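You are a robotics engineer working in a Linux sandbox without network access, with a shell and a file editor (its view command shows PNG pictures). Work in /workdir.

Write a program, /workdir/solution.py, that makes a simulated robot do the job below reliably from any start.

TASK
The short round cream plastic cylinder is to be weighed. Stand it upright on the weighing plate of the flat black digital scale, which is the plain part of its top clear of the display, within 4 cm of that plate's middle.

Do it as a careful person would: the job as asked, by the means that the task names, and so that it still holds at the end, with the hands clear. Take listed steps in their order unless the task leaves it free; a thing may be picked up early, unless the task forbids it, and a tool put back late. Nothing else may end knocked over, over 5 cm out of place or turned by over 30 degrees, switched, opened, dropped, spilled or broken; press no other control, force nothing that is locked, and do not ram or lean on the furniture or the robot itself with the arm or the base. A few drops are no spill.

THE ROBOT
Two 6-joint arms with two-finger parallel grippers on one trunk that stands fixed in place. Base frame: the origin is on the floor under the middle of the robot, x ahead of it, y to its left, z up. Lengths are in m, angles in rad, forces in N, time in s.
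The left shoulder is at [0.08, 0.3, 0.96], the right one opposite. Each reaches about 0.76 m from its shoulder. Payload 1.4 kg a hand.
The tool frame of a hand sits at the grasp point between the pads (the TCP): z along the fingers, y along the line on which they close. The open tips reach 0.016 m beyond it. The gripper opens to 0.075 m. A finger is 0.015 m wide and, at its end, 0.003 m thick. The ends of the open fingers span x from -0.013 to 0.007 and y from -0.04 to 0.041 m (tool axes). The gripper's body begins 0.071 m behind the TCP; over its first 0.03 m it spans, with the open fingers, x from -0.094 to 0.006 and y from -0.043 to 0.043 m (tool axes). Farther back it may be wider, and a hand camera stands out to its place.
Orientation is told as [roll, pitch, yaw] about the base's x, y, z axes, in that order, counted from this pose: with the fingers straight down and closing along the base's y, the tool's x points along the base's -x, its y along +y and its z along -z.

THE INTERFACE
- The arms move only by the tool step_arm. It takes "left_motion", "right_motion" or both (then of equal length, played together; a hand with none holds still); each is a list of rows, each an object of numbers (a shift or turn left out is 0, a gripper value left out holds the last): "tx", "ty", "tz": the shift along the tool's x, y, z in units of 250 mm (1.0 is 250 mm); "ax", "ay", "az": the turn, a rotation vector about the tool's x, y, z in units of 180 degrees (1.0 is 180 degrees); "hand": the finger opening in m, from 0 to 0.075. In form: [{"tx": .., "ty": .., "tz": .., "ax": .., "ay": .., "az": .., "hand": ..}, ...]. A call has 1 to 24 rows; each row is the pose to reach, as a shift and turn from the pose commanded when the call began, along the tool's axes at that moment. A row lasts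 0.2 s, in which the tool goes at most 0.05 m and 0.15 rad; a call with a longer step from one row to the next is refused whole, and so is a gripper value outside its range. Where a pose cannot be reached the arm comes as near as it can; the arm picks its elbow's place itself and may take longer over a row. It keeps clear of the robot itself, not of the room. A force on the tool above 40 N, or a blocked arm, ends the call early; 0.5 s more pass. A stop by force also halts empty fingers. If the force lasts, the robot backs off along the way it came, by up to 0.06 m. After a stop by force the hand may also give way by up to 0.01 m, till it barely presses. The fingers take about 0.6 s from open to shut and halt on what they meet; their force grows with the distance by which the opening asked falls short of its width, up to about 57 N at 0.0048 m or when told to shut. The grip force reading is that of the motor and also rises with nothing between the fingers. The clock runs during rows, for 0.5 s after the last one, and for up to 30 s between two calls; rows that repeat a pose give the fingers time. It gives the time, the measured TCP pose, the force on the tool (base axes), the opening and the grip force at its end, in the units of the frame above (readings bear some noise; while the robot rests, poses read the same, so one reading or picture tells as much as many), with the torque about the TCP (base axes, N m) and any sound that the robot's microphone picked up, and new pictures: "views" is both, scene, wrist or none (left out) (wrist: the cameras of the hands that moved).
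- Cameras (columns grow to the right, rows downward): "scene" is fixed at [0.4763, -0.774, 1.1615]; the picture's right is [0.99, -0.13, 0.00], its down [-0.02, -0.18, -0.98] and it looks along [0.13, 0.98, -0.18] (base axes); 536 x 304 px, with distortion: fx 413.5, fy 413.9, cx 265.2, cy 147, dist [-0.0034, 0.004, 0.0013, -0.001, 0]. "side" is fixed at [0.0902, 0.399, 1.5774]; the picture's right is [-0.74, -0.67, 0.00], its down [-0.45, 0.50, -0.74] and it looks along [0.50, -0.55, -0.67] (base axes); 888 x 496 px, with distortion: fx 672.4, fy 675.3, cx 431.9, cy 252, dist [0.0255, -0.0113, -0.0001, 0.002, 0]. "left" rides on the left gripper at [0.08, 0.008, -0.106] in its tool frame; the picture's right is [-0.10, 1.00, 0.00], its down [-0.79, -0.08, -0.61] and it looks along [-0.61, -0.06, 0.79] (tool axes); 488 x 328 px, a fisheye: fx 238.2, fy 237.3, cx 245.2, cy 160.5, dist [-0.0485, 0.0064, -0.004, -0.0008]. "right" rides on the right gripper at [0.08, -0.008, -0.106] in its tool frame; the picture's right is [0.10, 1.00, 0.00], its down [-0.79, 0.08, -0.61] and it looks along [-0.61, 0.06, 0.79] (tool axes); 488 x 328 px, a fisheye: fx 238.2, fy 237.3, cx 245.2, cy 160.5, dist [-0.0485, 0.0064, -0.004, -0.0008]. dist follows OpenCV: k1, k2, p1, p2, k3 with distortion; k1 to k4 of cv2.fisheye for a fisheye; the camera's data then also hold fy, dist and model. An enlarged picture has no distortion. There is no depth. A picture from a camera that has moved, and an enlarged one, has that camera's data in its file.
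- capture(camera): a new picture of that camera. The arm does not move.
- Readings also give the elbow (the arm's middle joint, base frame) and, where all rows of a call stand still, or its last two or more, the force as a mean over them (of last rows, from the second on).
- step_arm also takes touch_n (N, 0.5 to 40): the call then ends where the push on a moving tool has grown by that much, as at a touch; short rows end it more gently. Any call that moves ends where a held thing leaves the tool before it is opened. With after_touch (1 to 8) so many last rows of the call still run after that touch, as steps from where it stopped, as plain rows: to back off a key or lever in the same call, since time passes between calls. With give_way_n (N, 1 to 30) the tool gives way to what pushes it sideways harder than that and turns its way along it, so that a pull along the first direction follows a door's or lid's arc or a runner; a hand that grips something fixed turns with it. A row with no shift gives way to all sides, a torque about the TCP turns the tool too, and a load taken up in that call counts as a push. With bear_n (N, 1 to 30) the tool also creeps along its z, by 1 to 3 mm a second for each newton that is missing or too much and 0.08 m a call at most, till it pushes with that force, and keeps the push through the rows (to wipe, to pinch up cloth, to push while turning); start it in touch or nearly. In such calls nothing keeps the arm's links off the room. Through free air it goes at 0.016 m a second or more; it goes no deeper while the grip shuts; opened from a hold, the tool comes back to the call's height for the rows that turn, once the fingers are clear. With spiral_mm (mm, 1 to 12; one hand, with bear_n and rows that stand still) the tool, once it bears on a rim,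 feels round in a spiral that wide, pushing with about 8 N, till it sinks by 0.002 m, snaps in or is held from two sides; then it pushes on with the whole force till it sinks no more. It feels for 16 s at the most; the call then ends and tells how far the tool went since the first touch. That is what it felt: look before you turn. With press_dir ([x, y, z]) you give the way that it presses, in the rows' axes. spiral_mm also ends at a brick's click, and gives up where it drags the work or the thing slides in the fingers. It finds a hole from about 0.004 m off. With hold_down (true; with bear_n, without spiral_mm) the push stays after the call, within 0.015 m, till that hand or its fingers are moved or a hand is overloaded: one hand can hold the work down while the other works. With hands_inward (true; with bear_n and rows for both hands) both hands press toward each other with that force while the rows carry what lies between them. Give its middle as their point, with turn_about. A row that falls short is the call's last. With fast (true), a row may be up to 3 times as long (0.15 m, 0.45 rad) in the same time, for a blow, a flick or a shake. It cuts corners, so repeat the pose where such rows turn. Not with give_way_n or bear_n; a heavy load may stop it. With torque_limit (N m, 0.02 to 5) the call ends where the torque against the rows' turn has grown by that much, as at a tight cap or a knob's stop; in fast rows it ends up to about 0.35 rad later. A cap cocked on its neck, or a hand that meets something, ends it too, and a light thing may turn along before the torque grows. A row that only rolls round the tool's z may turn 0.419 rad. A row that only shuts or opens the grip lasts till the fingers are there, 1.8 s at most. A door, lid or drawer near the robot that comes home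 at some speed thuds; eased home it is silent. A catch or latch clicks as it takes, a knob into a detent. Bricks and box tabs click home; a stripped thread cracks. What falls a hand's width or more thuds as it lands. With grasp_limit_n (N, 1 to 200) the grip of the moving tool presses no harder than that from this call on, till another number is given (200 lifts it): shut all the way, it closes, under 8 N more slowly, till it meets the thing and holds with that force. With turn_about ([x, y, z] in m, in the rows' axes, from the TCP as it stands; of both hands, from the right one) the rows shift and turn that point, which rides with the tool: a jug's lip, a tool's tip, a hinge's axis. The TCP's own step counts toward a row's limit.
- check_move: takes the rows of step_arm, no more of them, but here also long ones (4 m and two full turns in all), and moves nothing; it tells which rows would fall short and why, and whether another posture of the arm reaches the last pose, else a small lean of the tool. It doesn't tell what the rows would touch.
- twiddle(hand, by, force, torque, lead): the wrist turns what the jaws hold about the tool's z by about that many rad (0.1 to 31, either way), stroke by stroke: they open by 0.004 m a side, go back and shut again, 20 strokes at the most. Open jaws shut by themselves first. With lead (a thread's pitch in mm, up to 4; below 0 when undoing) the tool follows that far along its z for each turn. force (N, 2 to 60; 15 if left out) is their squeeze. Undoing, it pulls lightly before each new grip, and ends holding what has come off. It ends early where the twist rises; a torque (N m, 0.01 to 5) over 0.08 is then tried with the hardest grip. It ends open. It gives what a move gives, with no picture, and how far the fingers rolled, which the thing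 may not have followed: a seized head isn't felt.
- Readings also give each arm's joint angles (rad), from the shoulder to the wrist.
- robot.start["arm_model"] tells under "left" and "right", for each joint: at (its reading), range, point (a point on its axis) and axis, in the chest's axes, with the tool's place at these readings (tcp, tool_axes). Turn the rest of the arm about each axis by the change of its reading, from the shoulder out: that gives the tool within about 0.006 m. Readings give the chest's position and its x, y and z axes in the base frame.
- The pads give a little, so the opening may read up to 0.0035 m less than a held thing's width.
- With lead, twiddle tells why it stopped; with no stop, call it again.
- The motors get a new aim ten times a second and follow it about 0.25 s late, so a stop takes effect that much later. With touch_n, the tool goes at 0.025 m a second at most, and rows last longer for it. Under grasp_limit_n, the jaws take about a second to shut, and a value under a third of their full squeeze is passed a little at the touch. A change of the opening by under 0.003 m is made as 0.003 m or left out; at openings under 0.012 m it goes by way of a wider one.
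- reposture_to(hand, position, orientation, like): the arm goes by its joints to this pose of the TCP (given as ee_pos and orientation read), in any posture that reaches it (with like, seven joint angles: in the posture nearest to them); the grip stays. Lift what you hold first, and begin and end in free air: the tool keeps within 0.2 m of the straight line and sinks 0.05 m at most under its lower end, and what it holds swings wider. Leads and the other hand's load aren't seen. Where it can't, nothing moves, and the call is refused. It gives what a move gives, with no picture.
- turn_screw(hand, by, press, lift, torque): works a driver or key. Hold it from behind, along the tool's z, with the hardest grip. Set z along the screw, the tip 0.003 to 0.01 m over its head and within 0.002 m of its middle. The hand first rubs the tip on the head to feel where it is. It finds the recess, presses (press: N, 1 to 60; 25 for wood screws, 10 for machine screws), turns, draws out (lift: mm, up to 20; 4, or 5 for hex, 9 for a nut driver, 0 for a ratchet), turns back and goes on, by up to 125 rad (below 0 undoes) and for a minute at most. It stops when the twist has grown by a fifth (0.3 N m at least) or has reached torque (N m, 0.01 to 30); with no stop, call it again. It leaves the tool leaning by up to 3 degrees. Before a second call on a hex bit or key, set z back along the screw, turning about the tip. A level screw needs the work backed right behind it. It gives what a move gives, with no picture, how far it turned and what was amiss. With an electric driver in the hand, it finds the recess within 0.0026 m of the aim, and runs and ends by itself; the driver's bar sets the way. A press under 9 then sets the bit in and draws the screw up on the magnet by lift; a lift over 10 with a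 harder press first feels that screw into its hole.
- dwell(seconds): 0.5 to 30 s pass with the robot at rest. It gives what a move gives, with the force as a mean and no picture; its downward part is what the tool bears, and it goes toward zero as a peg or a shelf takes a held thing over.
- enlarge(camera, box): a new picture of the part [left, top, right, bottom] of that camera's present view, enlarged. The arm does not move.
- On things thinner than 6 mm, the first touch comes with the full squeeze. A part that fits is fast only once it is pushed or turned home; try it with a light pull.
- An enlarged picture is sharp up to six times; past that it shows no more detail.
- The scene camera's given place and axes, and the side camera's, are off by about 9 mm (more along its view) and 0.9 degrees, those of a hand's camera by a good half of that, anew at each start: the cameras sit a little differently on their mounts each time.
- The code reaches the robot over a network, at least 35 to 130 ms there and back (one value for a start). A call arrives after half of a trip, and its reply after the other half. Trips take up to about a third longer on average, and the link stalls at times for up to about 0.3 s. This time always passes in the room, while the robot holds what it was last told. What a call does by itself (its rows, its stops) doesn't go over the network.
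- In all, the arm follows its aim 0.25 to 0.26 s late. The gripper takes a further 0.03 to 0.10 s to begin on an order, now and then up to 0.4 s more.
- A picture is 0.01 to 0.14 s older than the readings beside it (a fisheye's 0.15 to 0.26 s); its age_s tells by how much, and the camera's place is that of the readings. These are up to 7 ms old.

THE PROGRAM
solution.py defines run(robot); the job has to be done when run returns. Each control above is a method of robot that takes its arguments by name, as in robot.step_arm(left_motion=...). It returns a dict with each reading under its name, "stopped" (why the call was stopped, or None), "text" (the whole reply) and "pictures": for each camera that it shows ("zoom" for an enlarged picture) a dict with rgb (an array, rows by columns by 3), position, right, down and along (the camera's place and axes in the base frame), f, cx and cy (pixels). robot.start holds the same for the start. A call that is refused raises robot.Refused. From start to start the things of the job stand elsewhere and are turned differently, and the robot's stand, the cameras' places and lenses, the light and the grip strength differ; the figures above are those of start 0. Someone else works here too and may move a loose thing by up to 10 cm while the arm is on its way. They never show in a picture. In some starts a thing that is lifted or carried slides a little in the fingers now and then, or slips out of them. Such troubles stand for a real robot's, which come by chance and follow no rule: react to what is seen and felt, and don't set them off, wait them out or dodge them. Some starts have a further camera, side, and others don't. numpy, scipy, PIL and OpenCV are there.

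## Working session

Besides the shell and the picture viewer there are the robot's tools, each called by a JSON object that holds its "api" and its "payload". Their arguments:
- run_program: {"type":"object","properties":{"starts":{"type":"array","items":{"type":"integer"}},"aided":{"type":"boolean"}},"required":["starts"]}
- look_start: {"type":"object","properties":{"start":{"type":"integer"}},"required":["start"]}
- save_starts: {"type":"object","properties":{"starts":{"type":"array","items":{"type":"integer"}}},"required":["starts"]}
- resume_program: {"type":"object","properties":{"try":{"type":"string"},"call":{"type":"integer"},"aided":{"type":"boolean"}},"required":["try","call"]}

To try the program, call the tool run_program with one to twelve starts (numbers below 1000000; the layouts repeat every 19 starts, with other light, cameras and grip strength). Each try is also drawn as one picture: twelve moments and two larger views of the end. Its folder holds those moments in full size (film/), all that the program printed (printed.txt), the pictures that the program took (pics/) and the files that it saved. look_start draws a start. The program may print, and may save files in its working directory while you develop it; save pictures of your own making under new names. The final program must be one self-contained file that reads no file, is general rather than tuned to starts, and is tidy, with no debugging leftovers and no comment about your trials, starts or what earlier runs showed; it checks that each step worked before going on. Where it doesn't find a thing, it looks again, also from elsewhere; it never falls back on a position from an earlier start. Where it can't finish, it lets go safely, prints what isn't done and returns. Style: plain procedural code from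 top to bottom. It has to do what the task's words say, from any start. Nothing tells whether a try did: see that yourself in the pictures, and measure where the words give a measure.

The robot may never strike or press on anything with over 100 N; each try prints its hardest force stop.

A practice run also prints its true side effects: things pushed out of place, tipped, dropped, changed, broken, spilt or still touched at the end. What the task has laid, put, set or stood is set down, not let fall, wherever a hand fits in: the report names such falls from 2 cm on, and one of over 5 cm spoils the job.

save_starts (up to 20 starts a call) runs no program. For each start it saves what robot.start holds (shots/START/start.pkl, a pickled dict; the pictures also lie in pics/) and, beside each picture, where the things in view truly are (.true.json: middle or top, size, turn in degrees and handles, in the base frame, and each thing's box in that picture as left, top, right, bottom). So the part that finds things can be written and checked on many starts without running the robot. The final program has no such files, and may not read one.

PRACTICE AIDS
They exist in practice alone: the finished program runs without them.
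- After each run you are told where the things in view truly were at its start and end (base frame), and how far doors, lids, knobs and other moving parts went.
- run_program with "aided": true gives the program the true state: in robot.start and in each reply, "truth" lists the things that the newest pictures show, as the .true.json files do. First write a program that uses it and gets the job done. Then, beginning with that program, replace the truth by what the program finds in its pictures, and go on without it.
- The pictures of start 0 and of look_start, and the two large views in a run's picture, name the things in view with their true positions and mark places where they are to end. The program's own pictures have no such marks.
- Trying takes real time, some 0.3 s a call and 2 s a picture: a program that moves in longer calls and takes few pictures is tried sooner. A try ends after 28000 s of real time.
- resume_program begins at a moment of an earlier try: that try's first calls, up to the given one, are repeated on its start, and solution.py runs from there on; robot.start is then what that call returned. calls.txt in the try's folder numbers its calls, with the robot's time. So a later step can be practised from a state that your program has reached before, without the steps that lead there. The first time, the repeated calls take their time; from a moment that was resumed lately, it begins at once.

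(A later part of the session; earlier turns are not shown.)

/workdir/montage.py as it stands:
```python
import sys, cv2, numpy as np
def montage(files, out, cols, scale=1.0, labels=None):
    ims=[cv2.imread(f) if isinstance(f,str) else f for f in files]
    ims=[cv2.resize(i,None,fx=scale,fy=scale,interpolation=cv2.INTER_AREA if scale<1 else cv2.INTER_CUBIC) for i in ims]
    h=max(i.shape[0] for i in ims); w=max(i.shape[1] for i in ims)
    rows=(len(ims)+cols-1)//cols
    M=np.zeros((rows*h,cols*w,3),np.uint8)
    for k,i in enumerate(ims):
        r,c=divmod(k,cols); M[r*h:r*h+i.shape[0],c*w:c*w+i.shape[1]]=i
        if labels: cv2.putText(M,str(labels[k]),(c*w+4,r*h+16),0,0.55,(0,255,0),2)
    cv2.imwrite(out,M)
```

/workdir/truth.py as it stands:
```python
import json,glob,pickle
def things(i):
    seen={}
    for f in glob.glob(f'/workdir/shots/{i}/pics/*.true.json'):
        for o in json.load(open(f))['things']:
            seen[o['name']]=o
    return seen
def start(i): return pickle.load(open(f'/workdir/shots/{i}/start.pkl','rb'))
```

{"api": "run_program", "payload": {"starts": [0,4,14], "aided": true}}

```text
start 0: the program ran to its end; ended at 13 s after 23 calls; force stops 0; side effects: none; picture: runs/003_start0/film.png
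truly, at the start (base frame, m): nylon drift middle [0.533, -0.109, 0.877], turned 16.0 degrees; kitchen scale pan top [0.62, 0.118, 0.878], turned 0.0 degrees; pedal spanner middle [0.55, 0.305, 0.868], turned 2.0 degrees; 8 mm spanner middle [0.528, -0.35, 0.863], turned 90.0 degrees; 28 mm ball bearing middle [0.56, -0.22, 0.863], turned 0.0 degrees; whip chain middle [0.551, -0.405, 0.864], turned to -0.0 degrees (shut -80.0, open 80.0); socket middle [0.56, -0.335, 0.773], turned 0.0 degrees; socket middle [0.572, -0.285, 0.773], turned 30.0 degrees; bit tray middle [0.583, -0.285, 0.77], turned 0.0 degrees; adjustable spanner middle [0.545, 0.43, 0.773], turned 95.0 degrees; whip chain middle [0.578, -0.451, 0.864], turned to -0.0 degrees (shut -80.0, open 80.0); whip chain middle [0.609, -0.416, 0.864], turned to 0.0 degrees (shut -80.0, open 80.0); g clamp middle [0.6, 0.45, 0.873], turned 80.0 degrees; whip chain middle [0.607, -0.44, 0.864], turned to -0.0 degrees (shut -80.0, open 80.0); small tub middle [0.6, 0.165, 0.772], turned 0.0 degrees; kitchen scale middle [0.62, 0.1, 0.869], turned 0.0 degrees
truly, at the end (base frame, m): nylon drift middle [0.533, -0.109, 0.877], turned 16.0 degrees; kitchen scale pan top [0.62, 0.118, 0.878], turned 0.0 degrees; kitchen scale middle [0.62, 0.1, 0.869], turned 0.0 degrees; kitchen scale tare button middle [0.675, 0.014, 0.879], slid to -0.0 (shut 0.0, open 0.002); 8 mm spanner middle [0.528, -0.35, 0.863], turned 90.0 degrees; pedal spanner middle [0.55, 0.305, 0.868], turned 2.0 degrees; 28 mm ball bearing middle [0.56, -0.22, 0.863], turned 0.0 degrees; whip chain middle [0.551, -0.405, 0.864], turned to -0.0 degrees (shut -80.0, open 80.0); tape measure middle [0.73, 0.32, 0.893], turned 30.0 degrees; whip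 chain middle [0.55, -0.435, 0.864], turned to 0.0 degrees (shut -80.0, open 80.0); coil shock middle [0.747, -0.084, 0.887], turned -8.0 degrees; bit tray middle [0.583, -0.065, 0.77], turned 0.0 degrees; whip chain middle [0.578, -0.451, 0.864], turned to -0.0 degrees (shut -80.0, open 80.0); whip chain middle [0.609, -0.416, 0.864], turned to 0.0 degrees (shut -80.0, open 80.0); whip chain middle [0.607, -0.44, 0.864], turned to -0.0 degrees (shut -80.0, open 80.0); bit tray middle [0.583, -0.285, 0.77], turned 0.0 degrees
truly, parts that move: whip chain turns from -80 (shut) to 80 (open) degrees: -0 at the start, -0 to -0 on the way, -0 at the end; whip chain turns from -80 (shut) to 80 (open) degrees: -0 at the start, -0 to -0 on the way, -0 at the end; whip chain turns from -80 (shut) to 80 (open) degrees: 0 at the start, 0 to 0 on the way, 0 at the end; whip chain turns from -80 (shut) to 80 (open) degrees: -0 at the start, -0 to -0 on the way, -0 at the end; whip chain turns from -80 (shut) to 80 (open) degrees: 0 at the start, 0 to 0 on the way, 0 at the end; kitchen scale tare button slides from 0 (shut) to 2 (open) mm: -0 at the start, -0 to -0 on the way, -0 at the end
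h': '', 'truth': [{'name': 'nylon drift', 'centre': [0.533, -0.109, 0.877], 'size': [0.044, 0.044, 0.034], 'yaw': 16.0, 'tilt': 0, 'foot_top_z': [0.86, 0.894]}, {'name': 'kitchen scale pan', 'top': [0.62, 0.118, 0.878], 'size': [0.146, 0.14], 'yaw': 0.0}, {'name': 'kitchen scale', 'centre': [0.62, 0.1, 0.869], 'size': [0.17, 0.22, 0.018], 'yaw': 0.0, 'tilt': 0, 'foot_top_z': [0.86, 0.878]}, {'name': 'kitchen scale tare button', 'centre': [0.675, 0.014, 0.879], 'handles': [[0.675, 0.014, 0.881]], 'moves': 'slides', 'axis': [0.0, 0.0, -1.0], 'now': -0.0, 'shut_open': [0.0, 0.002]}, {'name': '8 mm spanner', 'centre': [0.528, -0.35, 0.863], 'size': [0.118, 0.018, 0.006], 'yaw': 90.0, 'tilt': 1, 'foot_top_z': [0.859, 0.866], 'handles': [[0.528, -0.349, 0.863]]}, {'name': 'pedal spanner', 'centre': [0.55, 0.305, 0.868], 'size': [0.27, 0.04, 0.016], 'yaw': 2.0, 'tilt': 0, 'foot_top_z': [0.86, 0.876]}, {'name': '28 mm ball bearing', 'centre': [0.56, -0.22, 0.863], 'size': [0.028, 0.028, 0.007], 'yaw': 0.0, 'tilt': 0, 'foot_top_z': [0.86, 0.867]}, {'name': 'whip chain', 'centre': [0.551, -0.405, 0.864], 'moves': 'turns', 'axis': [0.0, 0.0, 1.0], 'pivot': [0.56, -0.389, 0.864], 'now': -0.0, 'shut_open': [-80.0, 80.0]}, {'name': 'tape measure', 'centre': [0.73, 0.32, 0.893], 'size': [0.072, 0.032, 0.067], 'yaw': 30.0, 'tilt': 1, 'foot_top_z': [0.86, 0.927]}, {'name': 'whip chain', 'centre': [0.55, -0.435, 0.864], 'moves': 'turns', 'axis': [0.0, 0.0, 1.0], 'pivot': [0.541, -0.42, 0.864], 'now': 0.0, 'shut_open': [-80.0, 80.0]}, {'name': 'coil shock', 'centre': [0.747, -0.084, 0.887], 'size': [0.232, 0.058, 0.058], 'yaw': -8.0, 'tilt': 22, 'foot_top_z': [0.849, 0.925]}, {'name': 'bit tray', 'centre': [0.583, -0.065, 0.77], 'size': [0.11, 0.195, 0.03], 'yaw': 0.0, 'tilt': 0, 'foot_top_z':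 [0.755, 0.785]}, {'name': 'whip chain', 'centre': [0.578, -0.451, 0.864], 'moves': 'turns', 'axis': [0.0, 0.0, 1.0], 'pivot': [0.558, -0.449, 0.864], 'now': -0.0, 'shut_open': [-80.0, 80.0]}, {'name': 'whip chain', 'centre': [0.609, -0.416, 0.864], 'moves': 'turns', 'axis': [0.0, 0.0, 1.0], 'pivot': [0.617, -0.427, 0.864], 'now': 0.0, 'shut_open': [-80.0, 80.0]}, {'name': 'whip chain', 'centre': [0.607, -0.44, 0.864], 'moves': 'turns', 'axis': [0.0, 0.0, 1.0], 'pivot': [0.598, -0.453, 0.864], 'now': -0.0, 'shut_open': [-80.0, 80.0]}, {'name': 'bit tray', 'centre': [0.583, -0.285, 0.77], 'size': [0.11, 0.195, 0.03], 'yaw': 0.0, 'tilt': 0, 'foot_top_z': [0.755, 0.785]}], 'pictures': {}}

start 4: the program ran to its end; ended at 11 s after 23 calls; force stops 0; side effects: none; picture: runs/003_start4/film.png
truly, at the start (base frame, m): nylon drift middle [0.55, -0.132, 0.877], turned 156.0 degrees; kitchen scale pan top [0.62, 0.068, 0.878], turned 0.0 degrees; pedal spanner middle [0.55, 0.255, 0.868], turned 2.0 degrees; 8 mm spanner middle [0.528, -0.4, 0.863], turned 90.0 degrees; 28 mm ball bearing middle [0.56, -0.27, 0.863], turned 0.0 degrees; adjustable spanner middle [0.545, 0.38, 0.773], turned 95.0 degrees; whip chain middle [0.551, -0.455, 0.864], turned to -0.0 degrees (shut -80.0, open 80.0); bit tray middle [0.583, -0.335, 0.77], turned 0.0 degrees; g clamp middle [0.6, 0.4, 0.873], turned 80.0 degrees; whip chain middle [0.55, -0.485, 0.864], turned to 0.0 degrees (shut -80.0, open 80.0); whip chain middle [0.609, -0.466, 0.864], turned to 0.0 degrees (shut -80.0, open 80.0); whip chain middle [0.578, -0.501, 0.864], turned to -0.0 degrees (shut -80.0, open 80.0); whip chain middle [0.607, -0.49, 0.864], turned to -0.0 degrees (shut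 -80.0, open 80.0); bit tray middle [0.583, -0.115, 0.77], turned 0.0 degrees; small tub middle [0.6, 0.115, 0.772], turned 0.0 degrees; derailleur middle [0.581, 0.553, 0.881], turned 170.0 degrees
truly, at the end (base frame, m): nylon drift middle [0.55, -0.132, 0.877], turned 156.0 degrees; kitchen scale pan top [0.62, 0.068, 0.878], turned 0.0 degrees; kitchen scale middle [0.62, 0.05, 0.869], turned 0.0 degrees; pedal spanner middle [0.55, 0.255, 0.868], turned 2.0 degrees; kitchen scale tare button middle [0.675, -0.036, 0.879], slid to -0.0 (shut 0.0, open 0.002); 28 mm ball bearing middle [0.56, -0.27, 0.863], turned 0.0 degrees; 8 mm spanner middle [0.528, -0.4, 0.863], turned 90.0 degrees; tape measure middle [0.73, 0.27, 0.893], turned 30.0 degrees; whip chain middle [0.551, -0.455, 0.864], turned to -0.0 degrees (shut -80.0, open 80.0); whip chain middle [0.55, -0.485, 0.864], turned to 0.0 degrees (shut -80.0, open 80.0); whip chain middle [0.609, -0.466, 0.864], turned to 0.0 degrees (shut -80.0, open 80.0); g clamp middle [0.6, 0.4, 0.873], turned 80.0 degrees; whip chain middle [0.578, -0.501, 0.864], turned to -0.0 degrees (shut -80.0, open 80.0); whip chain middle [0.607, -0.49, 0.864], turned to -0.0 degrees (shut -80.0, open 80.0); coil shock middle [0.747, -0.134, 0.887], turned -8.0 degrees; spray paint can middle [0.92, 0.15, 0.949], turned 0.0 degrees
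truly, parts that move: whip chain turns from -80 (shut) to 80 (open) degrees: -0 at the start, -0 to -0 on the way, -0 at the end; whip chain turns from -80 (shut) to 80 (open) degrees: 0 at the start, 0 to 0 on the way, 0 at the end; whip chain turns from -80 (shut) to 80 (open) degrees: 0 at the start, 0 to 0 on the way, 0 at the end; whip chain turns from -80 (shut) to 80 (open) degrees: -0 at the start, -0 to -0 on the way, -0 at the end; whip chain turns from -80 (shut) to 80 (open) degrees: -0 at the start, -0 to -0 on the way, -0 at the end; upper jockey wheel turns from 0 (shut) to 360 (open) degrees: -0.1 at the start, -0.1 to -0.1 on the way, -0.1 at the end; kitchen scale tare button slides from 0 (shut) to 2 (open) mm: -0 at the start, -0 to -0 on the way, -0 at the end
, 'centre': [0.55, -0.132, 0.877], 'size': [0.044, 0.044, 0.034], 'yaw': 156.0, 'tilt': 0, 'foot_top_z': [0.86, 0.894]}, {'name': 'kitchen scale pan', 'top': [0.62, 0.068, 0.878], 'size': [0.146, 0.14], 'yaw': 0.0}, {'name': 'kitchen scale', 'centre': [0.62, 0.05, 0.869], 'size': [0.17, 0.22, 0.018], 'yaw': 0.0, 'tilt': 0, 'foot_top_z': [0.86, 0.878]}, {'name': 'pedal spanner', 'centre': [0.55, 0.255, 0.868], 'size': [0.27, 0.04, 0.016], 'yaw': 2.0, 'tilt': 0, 'foot_top_z': [0.86, 0.876]}, {'name': 'kitchen scale tare button', 'centre': [0.675, -0.036, 0.879], 'handles': [[0.675, -0.036, 0.881]], 'moves': 'slides', 'axis': [0.0, 0.0, -1.0], 'now': -0.0, 'shut_open': [0.0, 0.002]}, {'name': '28 mm ball bearing', 'centre': [0.56, -0.27, 0.863], 'size': [0.028, 0.028, 0.007], 'yaw': 0.0, 'tilt': 0, 'foot_top_z': [0.86, 0.867]}, {'name': '8 mm spanner', 'centre': [0.528, -0.4, 0.863], 'size': [0.118, 0.018, 0.006], 'yaw': 90.0, 'tilt': 1, 'foot_top_z': [0.859, 0.866], 'handles': [[0.528, -0.399,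 0.863]]}, {'name': 'tape measure', 'centre': [0.73, 0.27, 0.893], 'size': [0.072, 0.032, 0.067], 'yaw': 30.0, 'tilt': 1, 'foot_top_z': [0.86, 0.927]}, {'name': 'whip chain', 'centre': [0.551, -0.455, 0.864], 'moves': 'turns', 'axis': [0.0, 0.0, 1.0], 'pivot': [0.56, -0.439, 0.864], 'now': -0.0, 'shut_open': [-80.0, 80.0]}, {'name': 'whip chain', 'centre': [0.55, -0.485, 0.864], 'moves': 'turns', 'axis': [0.0, 0.0, 1.0], 'pivot': [0.541, -0.47, 0.864], 'now': 0.0, 'shut_open': [-80.0, 80.0]}, {'name': 'whip chain', 'centre': [0.609, -0.466, 0.864], 'moves': 'turns', 'axis': [0.0, 0.0, 1.0], 'pivot': [0.617, -0.477, 0.864], 'now': 0.0, 'shut_open': [-80.0, 80.0]}, {'name': 'g clamp', 'centre': [0.6, 0.4, 0.873], 'size': [0.194, 0.099, 0.027], 'yaw': 80.0, 'tilt': 0, 'foot_top_z': [0.86, 0.887], 'handles': [[0.566, 0.431, 0.87]]}, {'name': 'whip chain', 'centre': [0.578, -0.501, 0.864], 'moves': 'turns', 'axis': [0.0, 0.0, 1.0], 'pivot': [0.558, -0.499, 0.864], 'now': -0.0, 'shut_open': [-80.0, 80.0]}, {'name': 'whip chain', 'centre': [0.607, -0.49, 0.864], 'moves': 'turns', 'axis': [0.0, 0.0, 1.0], 'pivot': [0.598, -0.503, 0.864], 'now': -0.0, 'shut_open': [-80.0, 80.0]}, {'name': 'coil shock', 'centre': [0.747, -0.134, 0.887], 'size': [0.232, 0.058, 0.058], 'yaw': -8.0, 'tilt': 22, 'foot_top_z': [0.849, 0.925]}, {'name': 'spray paint can', 'centre': [0.92, 0.15, 0.949], 'size': [0.066, 0.066, 0.179], 'yaw': 0.0, 'tilt': 0, 'foot_top_z': [0.86, 1.039]}], 'pictures': {}}

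start 14: the program ran to its end; ended at 11 s after 23 calls; force stops 0; side effects: none; picture: runs/003_start14/film.png
truly, at the start (base frame, m): nylon drift middle [0.568, -0.18, 0.878], turned 56.0 degrees; kitchen scale pan top [0.67, 0.068, 0.878], turned 0.0 degrees; pedal spanner middle [0.6, 0.255, 0.868], turned 2.0 degrees; 8 mm spanner middle [0.578, -0.4, 0.863], turned 90.0 degrees; 28 mm ball bearing middle [0.61, -0.27, 0.863], turned 0.0 degrees; adjustable spanner middle [0.595, 0.38, 0.773], turned 95.0 degrees; socket middle [0.622, -0.335, 0.773], turned 30.0 degrees; socket middle [0.61, -0.385, 0.773], turned 0.0 degrees; whip chain middle [0.601, -0.455, 0.864], turned to -0.0 degrees (shut -80.0, open 80.0); socket middle [0.634, -0.285, 0.773], turned 60.0 degrees; bit tray middle [0.633, -0.335, 0.77], turned 0.0 degrees; socket middle [0.61, -0.175, 0.773], turned 0.0 degrees; whip chain middle [0.6, -0.485, 0.864], turned to 0.0 degrees (shut -80.0, open 80.0); g clamp middle [0.65, 0.4, 0.873], turned 80.0 degrees; whip chain middle [0.628, -0.501, 0.864], turned to -0.0 degrees (shut -80.0, open 80.0); socket middle [0.622, -0.125, 0.773], turned 30.0 degrees
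truly, at the end (base frame, m): nylon drift middle [0.568, -0.18, 0.878], turned 56.0 degrees; kitchen scale pan top [0.67, 0.068, 0.878], turned 0.0 degrees; kitchen scale middle [0.67, 0.05, 0.869], turned 0.0 degrees; pedal spanner middle [0.6, 0.255, 0.868], turned 2.0 degrees; kitchen scale tare button middle [0.725, -0.036, 0.879], slid to -0.0 (shut 0.0, open 0.002); 8 mm spanner middle [0.578, -0.4, 0.863], turned 90.0 degrees; tape measure middle [0.78, 0.27, 0.893], turned 30.0 degrees; 28 mm ball bearing middle [0.61, -0.27, 0.863], turned 0.0 degrees; whip chain middle [0.601, -0.455, 0.864], turned to -0.0 degrees (shut -80.0, open 80.0); g clamp middle [0.65, 0.4, 0.873], turned 80.0 degrees; whip chain middle [0.6, -0.485, 0.864], turned to 0.0 degrees (shut -80.0, open 80.0); bit tray middle [0.633, -0.115, 0.77], turned 0.0 degrees; coil shock middle [0.797, -0.134, 0.887], turned -8.0 degrees; whip chain middle [0.628, -0.501, 0.864], turned to -0.0 degrees (shut -80.0, open 80.0); adjustable spanner middle [0.595, 0.38, 0.773], turned 95.0 degrees; bit tray middle [0.633, -0.335, 0.77], turned 0.0 degrees
truly, parts that move: whip chain turns from -80 (shut) to 80 (open) degrees: -0 at the start, -0 to -0 on the way, -0 at the end; whip chain turns from -80 (shut) to 80 (open) degrees: 0 at the start, 0 to 0 on the way, 0 at the end; whip chain turns from -80 (shut) to 80 (open) degrees: -0 at the start, -0 to -0 on the way, -0 at the end; whip chain turns from -80 (shut) to 80 (open) degrees: 0 at the start, 0 to 0 on the way, 0 at the end; whip chain turns from -80 (shut) to 80 (open) degrees: -0 at the start, -0 to -0 on the way, -0 at the end; upper jockey wheel turns from 0 (shut) to 360 (open) degrees: -0.1 at the start, -0.1 to -0.1 on the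 way, -0.1 at the end; kitchen scale tare button slides from 0 (shut) to 2 (open) mm: -0 at the start, -0 to -0 on the way, -0 at the end
'', 'truth': [{'name': 'nylon drift', 'centre': [0.568, -0.18, 0.878], 'size': [0.044, 0.044, 0.034], 'yaw': 56.0, 'tilt': 2, 'foot_top_z': [0.86, 0.896]}, {'name': 'kitchen scale pan', 'top': [0.67, 0.068, 0.878], 'size': [0.146, 0.14], 'yaw': 0.0}, {'name': 'kitchen scale', 'centre': [0.67, 0.05, 0.869], 'size': [0.17, 0.22, 0.018], 'yaw': 0.0, 'tilt': 0, 'foot_top_z': [0.86, 0.878]}, {'name': 'pedal spanner', 'centre': [0.6, 0.255, 0.868], 'size': [0.27, 0.04, 0.016], 'yaw': 2.0, 'tilt': 0, 'foot_top_z': [0.86, 0.876]}, {'name': 'kitchen scale tare button', 'centre': [0.725, -0.036, 0.879], 'handles': [[0.725, -0.036, 0.881]], 'moves': 'slides', 'axis': [0.0, 0.0, -1.0], 'now': -0.0, 'shut_open': [0.0, 0.002]}, {'name': '8 mm spanner', 'centre': [0.578, -0.4, 0.863], 'size': [0.118, 0.018, 0.006], 'yaw': 90.0, 'tilt': 1, 'foot_top_z': [0.859, 0.866], 'handles': [[0.578, -0.399, 0.863]]}, {'name': 'tape measure', 'centre': [0.78, 0.27, 0.893], 'size': [0.072, 0.032, 0.067], 'yaw': 30.0, 'tilt': 1, 'foot_top_z': [0.86, 0.927]}, {'name': '28 mm ball bearing', 'centre': [0.61, -0.27, 0.863], 'size': [0.028, 0.028, 0.007], 'yaw': 0.0, 'tilt': 0, 'foot_top_z': [0.86, 0.867]}, {'name': 'whip chain', 'centre': [0.601, -0.455, 0.864], 'moves': 'turns', 'axis': [0.0, 0.0, 1.0], 'pivot': [0.61, -0.439, 0.864], 'now': -0.0, 'shut_open': [-80.0, 80.0]}, {'name': 'g clamp', 'centre': [0.65, 0.4, 0.873], 'size': [0.194, 0.099, 0.027], 'yaw': 80.0, 'tilt': 0, 'foot_top_z': [0.86, 0.887], 'handles': [[0.616, 0.431, 0.87]]}, {'name': 'whip chain', 'centre': [0.6, -0.485, 0.864], 'moves': 'turns', 'axis': [0.0, 0.0, 1.0], 'pivot': [0.591, -0.47, 0.864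], 'now': 0.0, 'shut_open': [-80.0, 80.0]}, {'name': 'bit tray', 'centre': [0.633, -0.115, 0.77], 'size': [0.11, 0.195, 0.03], 'yaw': 0.0, 'tilt': 0, 'foot_top_z': [0.755, 0.785]}, {'name': 'coil shock', 'centre': [0.797, -0.134, 0.887], 'size': [0.232, 0.058, 0.058], 'yaw': -8.0, 'tilt': 22, 'foot_top_z': [0.849, 0.925]}, {'name': 'whip chain', 'centre': [0.628, -0.501, 0.864], 'moves': 'turns', 'axis': [0.0, 0.0, 1.0], 'pivot': [0.608, -0.499, 0.864], 'now': -0.0, 'shut_open': [-80.0, 80.0]}, {'name': 'adjustable spanner', 'centre': [0.595, 0.38, 0.773], 'size': [0.208, 0.056, 0.015], 'yaw': 95.0, 'tilt': 0, 'foot_top_z': [0.765, 0.78], 'handles': [[0.597, 0.343, 0.77]]}, {'name': 'bit tray', 'centre': [0.633, -0.335, 0.77], 'size': [0.11, 0.195, 0.03], 'yaw': 0.0, 'tilt': 0, 'foot_top_z': [0.755, 0.785]}], 'pictures': {}}
```

```bash
cd /workdir; ls runs/003_start0 runs/003_start0/pics; cut -c1-330 runs/003_start0/printed.txt; python3 -c "
from montage import *
import glob
f=sorted(glob.glob('runs/003_start0/pics/*.png'))
g=[x for x in f if 'left' in x or 'right' in x][2:]
print(g)
montage(g,'v/a.png',3,1,[x[-12:-4] for x in g])
"
```

```text
runs/003_start0:
calls.txt
film
film.png
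log.pkl
pics
printed.txt
solution.py

runs/003_start0/pics:
000_left.json
000_left.png
000_right.json
000_right.png
000_scene.json
000_scene.png
000_side.json
000_side.png
002_left.json
002_left.png
003_right.json
003_right.png
006_left.json
006_left.png
007_right.json
007_right.png
008_scene.json
008_scene.png
009_side.json
009_side.png
010_zoom.json
010_zoom.png
011_zoom.json
011_zoom.png
014_left.json
014_left.png
015_right.json
015_right.png
020_left.json
020_left.png
021_right.json
021_right.png
022_scene.json
022_scene.png
023_side.json
023_side.png
left err [-0.0015 -0.0001 -0.0097] [-0.   -0.52 -0.17] [-1.0, -0.4, -0.2] [0.002, 0.445, 0.0, 1.155, 1.532, 1.571, -0.002] None 1.6
right err [-0.0025  0.     -0.0141] [-0.29  0.52  0.17] [-1.8, 0.3, -2.7] [0.003, 0.456, 0.0, 1.162, 1.532, 1.576, -0.002] None 1.6
left err [0.0006 0.0011 0.0007] [-0.39  0.    0.43] [6.7, -2.3, 4.2] [0.309, 0.44, 0.0, 1.045, 1.272, 1.567, 0.005] None 3.7
right err [-0.0019 -0.003   0.002 ] [ 0.35  0.11 -0.32] [2.4, 1.1, 0.7] [0.305, 0.429, 0.0, 1.054, 1.274, 1.564, 0.0] None 3.7
left err [-0.0005 -0.0007 -0.0007] [0.05 0.16 0.07] [-7.9, 3.7, -5.4] [0.316, 0.442, 0.0, 1.047, 1.272, 1.573, 0.003] None 4.7
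right err [-0.0006 -0.0003  0.0023] [ 0.41 -0.41 -0.02] [-3.1, -2.1, -2.1] [0.312, 0.429, 0.0, 1.052, 1.267, 1.566, -0.002] None 4.7
taken
{'position': array([ 0.3539, -0.2139,  1.1099]), 'right': array([-0.3932,  0.9189, -0.0326]), 'down': array([0.4474, 0.2222, 0.8663]), 'along': array([ 0.8033,  0.326 , -0.4984]), 'f': 334.1, 'cx': 247.1, 'cy': 402.7, 'age_s': 0.225, 'rgb': (488, 488, 3)} 1.40 times; it has an f, cx and cy of its own dict_keys(['stopped', 'text'
left err [-0.0009  0.001   0.0045] [ 0.05 -0.15 -0.1 ] [-5.9, 1.9, -1.2] [0.321, 0.522, 0.0, 1.18, 0.827, 1.574, 0.002] None 7.1
right err [0.0045 0.0037 0.0065] [-0.22 -1.08  0.33] [-5.2, -1.9, -0.7] [0.248, 0.524, 0.0, 1.206, 1.134, 1.574, -0.021] None 7.1
left err [ 0.0012 -0.0003  0.    ] [ 0.05 -0.15 -0.21] [-2.9, 1.0, 0.0] [0.323, 0.532, 0.0, 1.18, 0.817, 1.574, 0.002] None 8.2
right err [ 0.0011 -0.0002 -0.0026] [-0.27  0.15 -0.16] [3.5, 1.9, 2.1] [0.239, 0.525, 0.0, 1.237, 1.122, 1.571, -0.019] None 8.2
left err [-0.0012 -0.0018  0.0014] [-0.06 -0.18  0.01] [-5.0, 1.3, 0.8] [0.318, 0.588, 0.0, 1.323, 0.389, 1.574, 0.002] None 10.0
right err [-0.0008  0.0006 -0.0075] [0.11 1.2  0.11] [-0.4, 0.6, -2.9] [0.002, 0.466, 0.0, 1.203, 1.494, 1.569, 0.0] None 10.0
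left err [-0.0003 -0.0011 -0.0011] [-0.   -0.01  0.12] [-1.8, 0.1, 1.3] [0.316, 0.593, 0.0, 1.323, 0.386, 1.573, 0.002] None 11.1
right err [-0.0002  0.0005  0.0001] [ 0.   -0.11  0.11] [-0.4, 0.1, -2.7] [0.002, 0.45, 0.0, 1.19, 1.501, 1.571, 0.0] None 11.1
left err [ 0.      0.     -0.0016] [-0.08  0.01  0.1 ] [-4.4, 0.8, -0.4] [0.314, 0.593, 0.0, 1.323, 0.387, 1.571, 0.002] None 12.1
right err [-0.0004 -0.0007  0.002 ] [ 0.06 -0.   -0.17] [-1.7, 0.7, -2.0] [-0.003, 0.452, 0.0, 1.18, 1.51, 1.569, 0.0] None 12.1
{'stopped': None, 'text': 'every row is in reach', 'every row is in reach': '', 'truth': [{'name': 'nylon drift', 'centre': [0.533, -0.109, 0.877], 'size': [0.044, 0.044, 0.034], 'yaw': 16.0, 'tilt': 0, 'foot_top_z': [0.86, 0.894]}, {'name': 'kitchen scale pan', 'top': [0.62, 0.118, 0.878], 'size': [0.146, 0.14], 'yaw': 0.0}, {'
['runs/003_start0/pics/002_left.png', 'runs/003_start0/pics/003_right.png', 'runs/003_start0/pics/006_left.png', 'runs/003_start0/pics/007_right.png', 'runs/003_start0/pics/014_left.png', 'runs/003_start0/pics/015_right.png', 'runs/003_start0/pics/020_left.png', 'runs/003_start0/pics/021_right.png']
```

View /workdir/v/a.png

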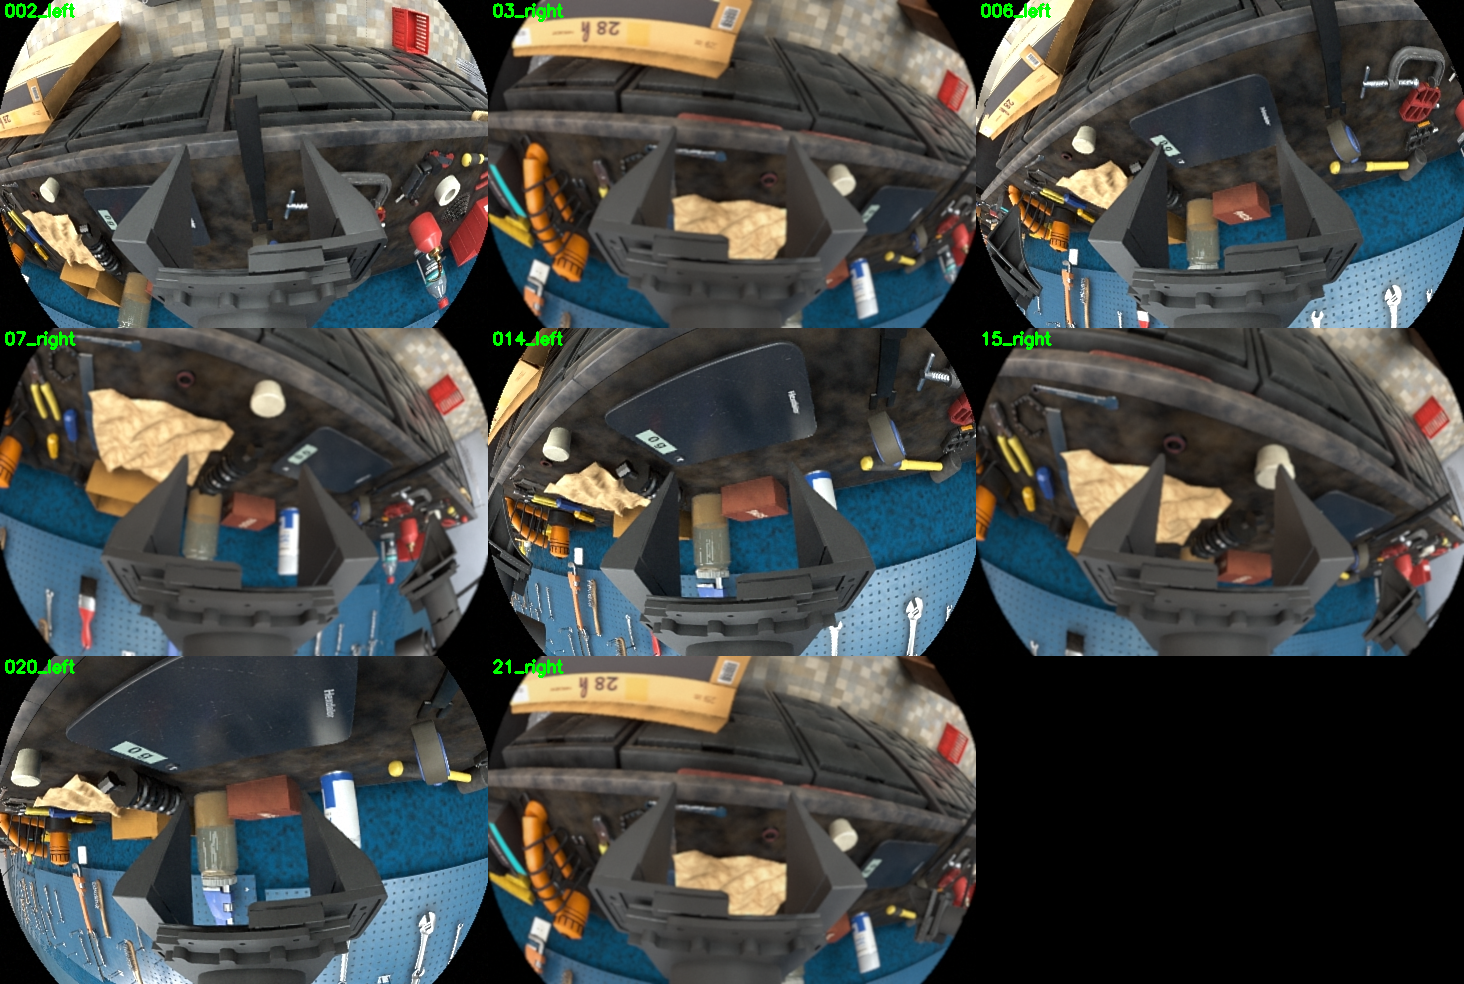

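```bash
cd /workdir; cat runs/003_start0/pics/010_zoom.json; python3 -c "
from montage import *
g=[f'runs/003_start{i}/pics/{n}_zoom.png' for n in('010','011') for i in (0,4,14)]
montage(g,'v/a.png',3,1)
g=[f'runs/003_start{i}/pics/022_scene.png' for i in (0,4,14)]+[cv2.resize(cv2.imread('runs/003_start14/pics/023_side.png'),(536,304))]
montage(g,'v/b.png',2,1.5)
"
```

```text
{"position": [0.3533, 0.2116, 1.1085], "right": [0.3923, 0.9192, 0.035], "down": [0.4552, -0.227, 0.861], "along": [0.7993, -0.3219, -0.5075], "f": 334.1, "cx": 247.1, "cy": 402.7, "age_s": 0.259}
```

View /workdir/v/a.png

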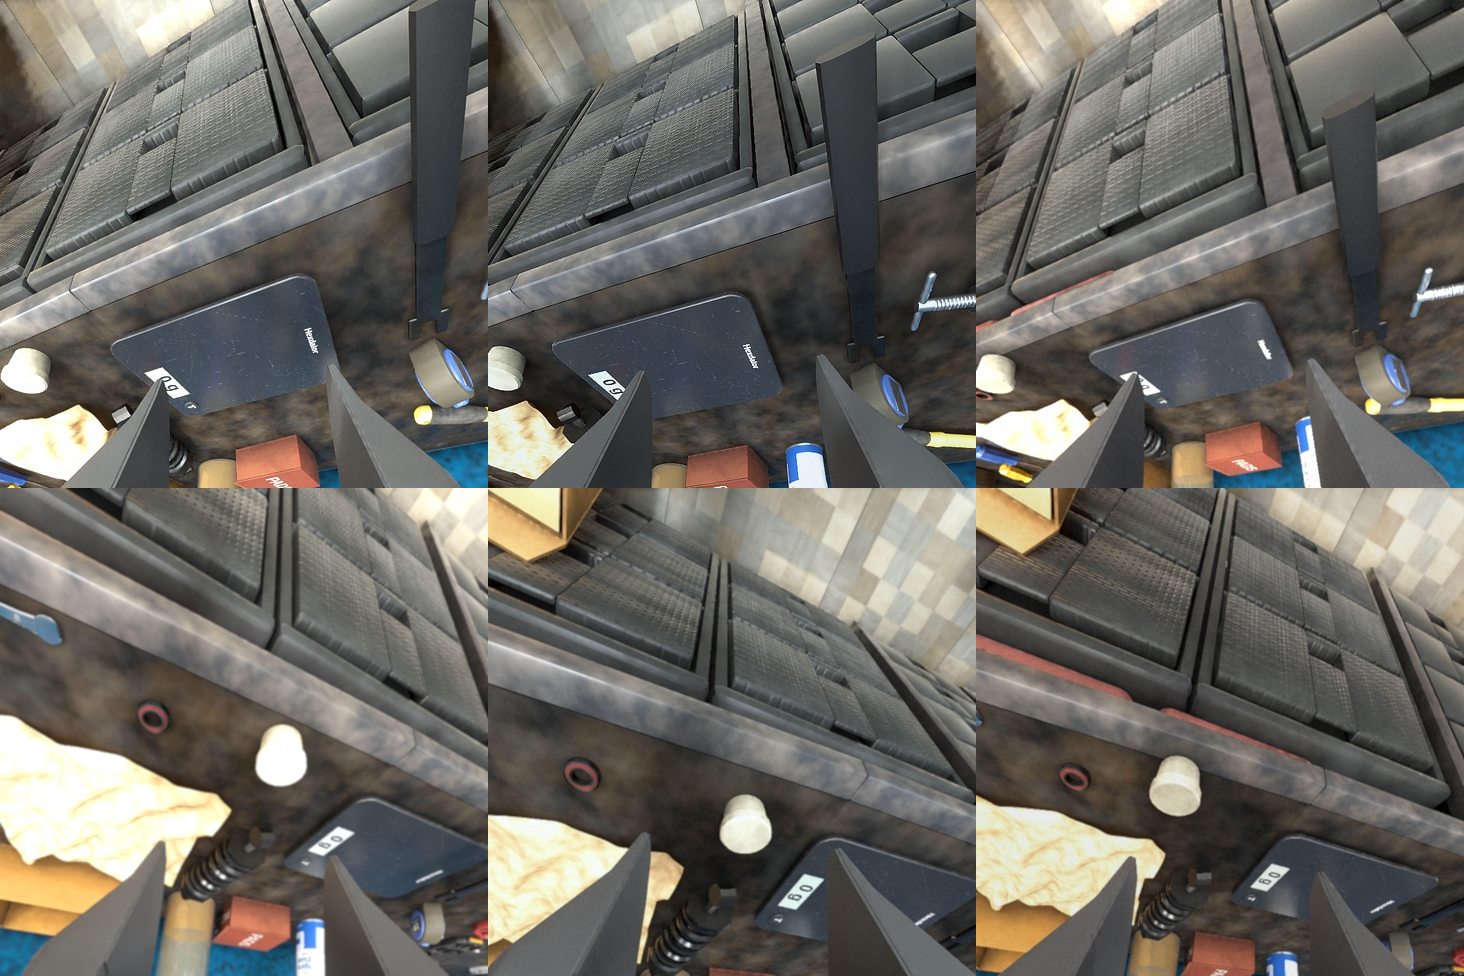

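View /workdir/v/b.png

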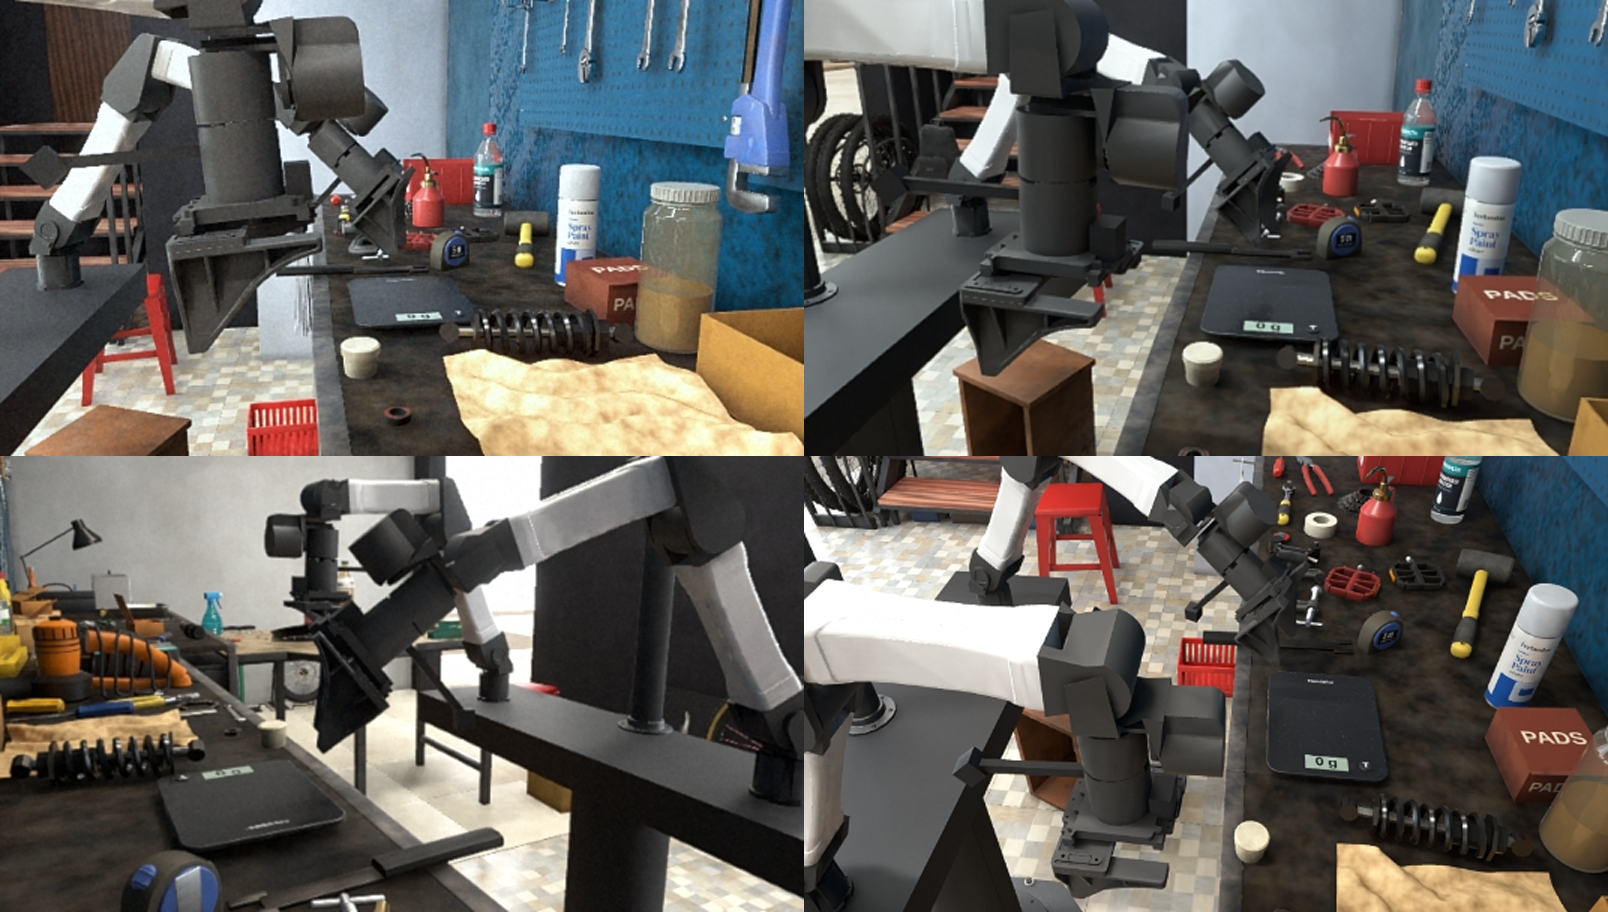

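```bash
cd /workdir; cat > cam.py <<'E'
import numpy as np, cv2
from scipy.spatial.transform import Rotation as Rot
from scipy.optimize import least_squares
def cam_axes(p): 
    M=np.array([p['right'],p['down'],p['along']],float); u,_,v=np.linalg.svd(M); return u@v
def project(p,P,pos=None,M=None):
    pos=p['position'] if pos is None else pos; M=cam_axes(p) if M is None else M
    c=(np.asarray(P)-pos)@M.T
    x,y,z=c[...,0],c[...,1],c[...,2]
    k=p.get('dist')
    if p.get('model')=='fisheye':
        r=np.hypot(x,y)+1e-12; t=np.arctan2(r,z); t2=t*t
        s=t*(1+t2*(k[0]+t2*(k[1]+t2*(k[2]+t2*k[3]))))/r; u,v=x*s,y*s
    else:
        u,v=x/z,y/z
        if k is not None:
            r2=u*u+v*v; s=1+r2*(k[0]+r2*(k[1]+r2*k[4]))
            u,v=u*s+2*k[2]*u*v+k[3]*(r2+2*u*u),v*s+k[2]*(r2+2*v*v)+2*k[3]*u*v
    return np.stack([p['cx']+p['f']*u,p['cy']+p.get('fy',p['f'])*v],-1)
def corners(o):
    s=np.array(o['size'])/2; c=np.array([[a,b,d] for a in(-1,1) for b in (-1,1) for d in(-1,1)])*s
    return c@Rot.from_euler('z',o['yaw'],degrees=True).as_matrix().T+o['centre']
E
python3 -c "
from cam import *
import pickle
L=pickle.load(open('runs/003_start0/log.pkl','rb'))
for tag,c,r in L[2:4]+L[6:7]:
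    print(tag,c,[k for k in r if k not in('pictures','truth','text')])
    p=list(r['pictures'].values())[0]
    for o in r['truth']:
        if 'box' in o and 'size' in o and 'centre' in o:
            q=project(p,corners(o)); print('  ',o['name'],o['box'],np.r_[q.min(0),q.max(0)].round())
print(L[2][2]['truth'][:3])
"
```

```text
survey left ['stopped', 'taken']
survey right ['stopped', 'taken']
zoom left ['stopped', '1.40 times; it has an f, cx and cy of its own']
[{'name': 'nylon drift', 'centre': [0.533, -0.109, 0.877], 'size': [0.044, 0.044, 0.034], 'yaw': 16.0, 'tilt': 0, 'foot_top_z': [0.86, 0.894]}, {'name': 'kitchen scale pan', 'top': [0.62, 0.118, 0.878], 'size': [0.146, 0.14], 'yaw': 0.0}, {'name': '28 mm ball bearing', 'centre': [0.56, -0.22, 0.863], 'size': [0.028, 0.028, 0.007], 'yaw': 0.0, 'tilt': 0, 'foot_top_z': [0.86, 0.867]}]
```

```bash
cd /workdir; cat > calib0.py <<'E'
from cam import *
from truth import *
np.set_printoptions(precision=1,suppress=True,linewidth=200)
for c in ('left','right'):
  for i in range(0,19):
    s=start(i); p=s['pictures'][c]
    T=[o for o in json.load(open(f'shots/{i}/pics/000_{c}.true.json'))['things'] if 'box' in o and 'size' in o and 'centre' in o and o.get('tilt',0)<1]
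    M=cam_axes(p)
    def res(x):
        M2=M@Rot.from_rotvec(x[:3]).as_matrix().T; out=[]
        for o in T:
            q=project(p,corners(o),p['position']+x[3:],M2); out+=list(np.r_[q.min(0),q.max(0)]-o['box'])
        return np.r_[out,x[3:]/0.02]
    f=least_squares(res,np.zeros(6),loss='soft_l1')
    tcp=np.array(s[c+'_ee_pos']); t2=p['position']+f.x[3:]+Rot.from_rotvec(f.x[:3]).apply(tcp-p['position'])
    print(c,i,len(T),'rot',np.degrees(f.x[:3]),'campos',f.x[3:]*1e3,'tcp',(t2-tcp)*1e3,'rms %.1f'%np.sqrt(np.mean(f.fun**2)))
E
python3 calib0.py
```

```text
left 0 8 rot [ 2.1 -3.3  1.6] campos [-21.  -10.5   4.1] tcp [-14.9  -4.2   8.7] rms 17.5
left 1 7 rot [-1.5 -6.8 -1.2] campos [-30.3  -0.6   0.6] tcp [-18.7  -5.   10.7] rms 15.0
left 2 8 rot [-0.2 -2.5  1.6] campos [-17.8  -7.7   2.3] tcp [-13.1  -5.9   5.8] rms 19.0
left 3 7 rot [-0.8 -3.1 -2.4] campos [-8.8  0.9 -5.6] tcp [-3.6 -4.  -0.9] rms 20.6
left 4 9 rot [-0.  -1.5  6. ] campos [-14.7 -12.1   1.4] tcp [-11.6  -3.6   3.5] rms 22.7
left 5 6 rot [-0.8  0.4  4. ] campos [ -5.5 -13.5   8.1] tcp [-5.7 -9.5  7.6] rms 20.5
left 6 8 rot [ 1.  -8.8 -0.7] campos [-16.7  -8.1 -24.2] tcp [ -1.5  -7.4 -11. ] rms 17.7
left 7 8 rot [-1.3 -1.7  0.4] campos [-8.4 -5.6 -4.7] tcp [-5.3 -7.5 -2.2] rms 21.9
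left 8 6 rot [ 2.  -6.6 -1.2] campos [-17.9  -7.   -8.2] tcp [-6.4 -5.4  1.5] rms 20.9
left 9 6 rot [ 0.8 -5.1  1.1] campos [-12.9 -12.  -13.8] tcp [-3.6 -8.9 -6.3] rms 8.1
left 10 8 rot [ 0.  -2.9  0.4] campos [-17.8  -7.   -3.6] tcp [-12.6  -6.4   0.4] rms 19.1
left 11 6 rot [0.2 0.  3.1] campos [-7.2 -1.   4.9] tcp [-6.9  3.8  4.9] rms 18.2
left 12 8 rot [-2.5  0.8  5.4] campos [-10.   -5.9   3.7] tcp [-10.6  -3.    3. ] rms 24.2
left 13 7 rot [ 1.9 -6.4  1.3] campos [-18.1 -12.6  -6. ] tcp [-6.7 -7.2  3.3] rms 22.5
left 14 7 rot [  2.4 -10.3   1.6] campos [-41.3 -18.1 -11.3] tcp [-23.3 -11.4   4.2] rms 5.7
left 15 8 rot [-2.  -2.5  1.1] campos [-27.4 -13.5   5.1] tcp [-22.6 -15.6   9.1] rms 20.2
left 16 9 rot [ 8.2 -5.3 11.1] campos [-102.1  -58.    48.5] tcp [-94.2 -26.9  57.5] rms 5.5
left 17 7 rot [-0.  -6.6  1.4] campos [-25.2   7.8 -24.5] tcp [-13.5   9.9 -14.6] rms 16.7
left 18 9 rot [ 2.  -3.9  6.7] campos [-22.5 -12.6  -4.2] tcp [-15.2   0.8   1.4] rms 13.6
right 0 10 rot [ 0.3 -6.5  2.8] campos [-24.6  -7.6  -0.4] tcp [-13.5  -3.    9.3] rms 9.5
right 1 9 rot [ -1.1 -10.6   3. ] campos [-41.1  -2.7 -31.6] tcp [-23.1  -0.1 -15.5] rms 9.5
right 2 9 rot [ 2.  -0.8 -2. ] campos [-18.8  -3.   -2.6] tcp [-17.   -2.2  -1.2] rms 13.5
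right 3 6 rot [ 1.1  2.1 -4.5] campos [-3.5 -6.1  6.7] tcp [ -7.  -10.1   4. ] rms 18.4
right 4 7 rot [ -2.8 -29.8  -9.6] campos [-103.4   35.  -147.6] tcp [-62.1  13.7 -93.8] rms 14.0
right 5 8 rot [ -2.5 -10.6  -4.1] campos [-50.   29.7 -32. ] tcp [-31.8  19.1 -15.5] rms 14.1
right 6 9 rot [-0.9 -3.9  2.3] campos [ -5.7   4.2 -14.1] tcp [ 1.   5.9 -8.7] rms 6.3
right 7 8 rot [ -4.1 -19.   -3.4] campos [-99.7  18.1 -60.8] tcp [-69.7   5.9 -29.1] rms 10.8
right 8 9 rot [ -1.2 -36.4  -6.9] campos [ -94.2   37.5 -163.2] tcp [-46.1  23.3 -96.4] rms 11.8
right 9 7 rot [ -3.  -31.3  -4.7] campos [ -96.1   15.4 -132.6] tcp [-52.5   2.7 -75.7] rms 10.6
right 10 6 rot [-1.3 -0.9 -2.8] campos [-4.9 13.   3.3] tcp [-3.   6.6  4.5] rms 18.9
right 11 9 rot [ -0.9 -31.9  -3.5] campos [ -92.7   21.2 -153.1] tcp [-48.8  13.5 -95. ] rms 11.0
right 12 7 rot [ -4.5 -23.4  -8.4] campos [-130.6   40.8  -91.6] tcp [-95.9  19.5 -50.8] rms 11.0
right 13 9 rot [ -3.2 -10.4  -1.5] campos [-55.4  22.  -28.9] tcp [-37.4  14.2 -13. ] rms 11.4
right 14 8 rot [ -1.1 -21.   -0.1] campos [ -67.5  -13.5 -118.1] tcp [-34.7 -15.3 -82.8] rms 8.2
right 15 7 rot [ -6.3 -29.4 -10.3] campos [-137.4   48.4 -117.4] tcp [-97.1  21.2 -64.2] rms 11.8
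right 16 10 rot [  0.4 -12.6  -1.8] campos [-53.4   3.3 -51.9] tcp [-32.   1. -32.] rms 7.8
right 17 7 rot [ -0.4 -23.9  -3.3] campos [ -94.    25.  -123.8] tcp [-57.6  18.5 -82.4] rms 7.9
right 18 7 rot [-1.4  0.1  1.4] campos [-12.9  -2.7   0.7] tcp [-13.3  -3.3   0.3] rms 7.4
```

```bash
cd /workdir; cat >> cam.py <<'E'
def topview(p,x0,x1,y0,y1,z,res,pos=None,M=None):
    xs=np.arange(x1,x0,-res); ys=np.arange(y1,y0,-res)
    X,Y=np.meshgrid(xs,ys,indexing='ij')
    q=project(p,np.stack([X,Y,np.full_like(X,z)],-1),pos,M).astype(np.float32)
    return cv2.remap(p['rgb'],q[...,0],q[...,1],cv2.INTER_LINEAR)
def gamma(im,g=0.6): return (255*(im/255.)**g).astype(np.uint8)
E
python3 -c "
from cam import *
from montage import *
import pickle
ims=[];lab=[]
for i,(x,y) in ((0,(.62,.1)),(4,(.62,.05)),(14,(.67,.05))):
  L=pickle.load(open(f'runs/003_start{i}/log.pkl','rb'))
  for k in (2,3,5,6,8):
    tag,c,r=L[k]; p=list(r['pictures'].values())[0]
    im=gamma(topview(p,x-.16,x+.16,y-.17,y+.17,.878,.001))[...,::-1].copy()
    cv2.rectangle(im,(60,75),(280,245),(0,255,0),1)
    ims.append(im);lab.append(f'{i} {tag} {c}')
montage(ims,'v/a.png',5,1,lab)
"
```

```text
(no output)
```

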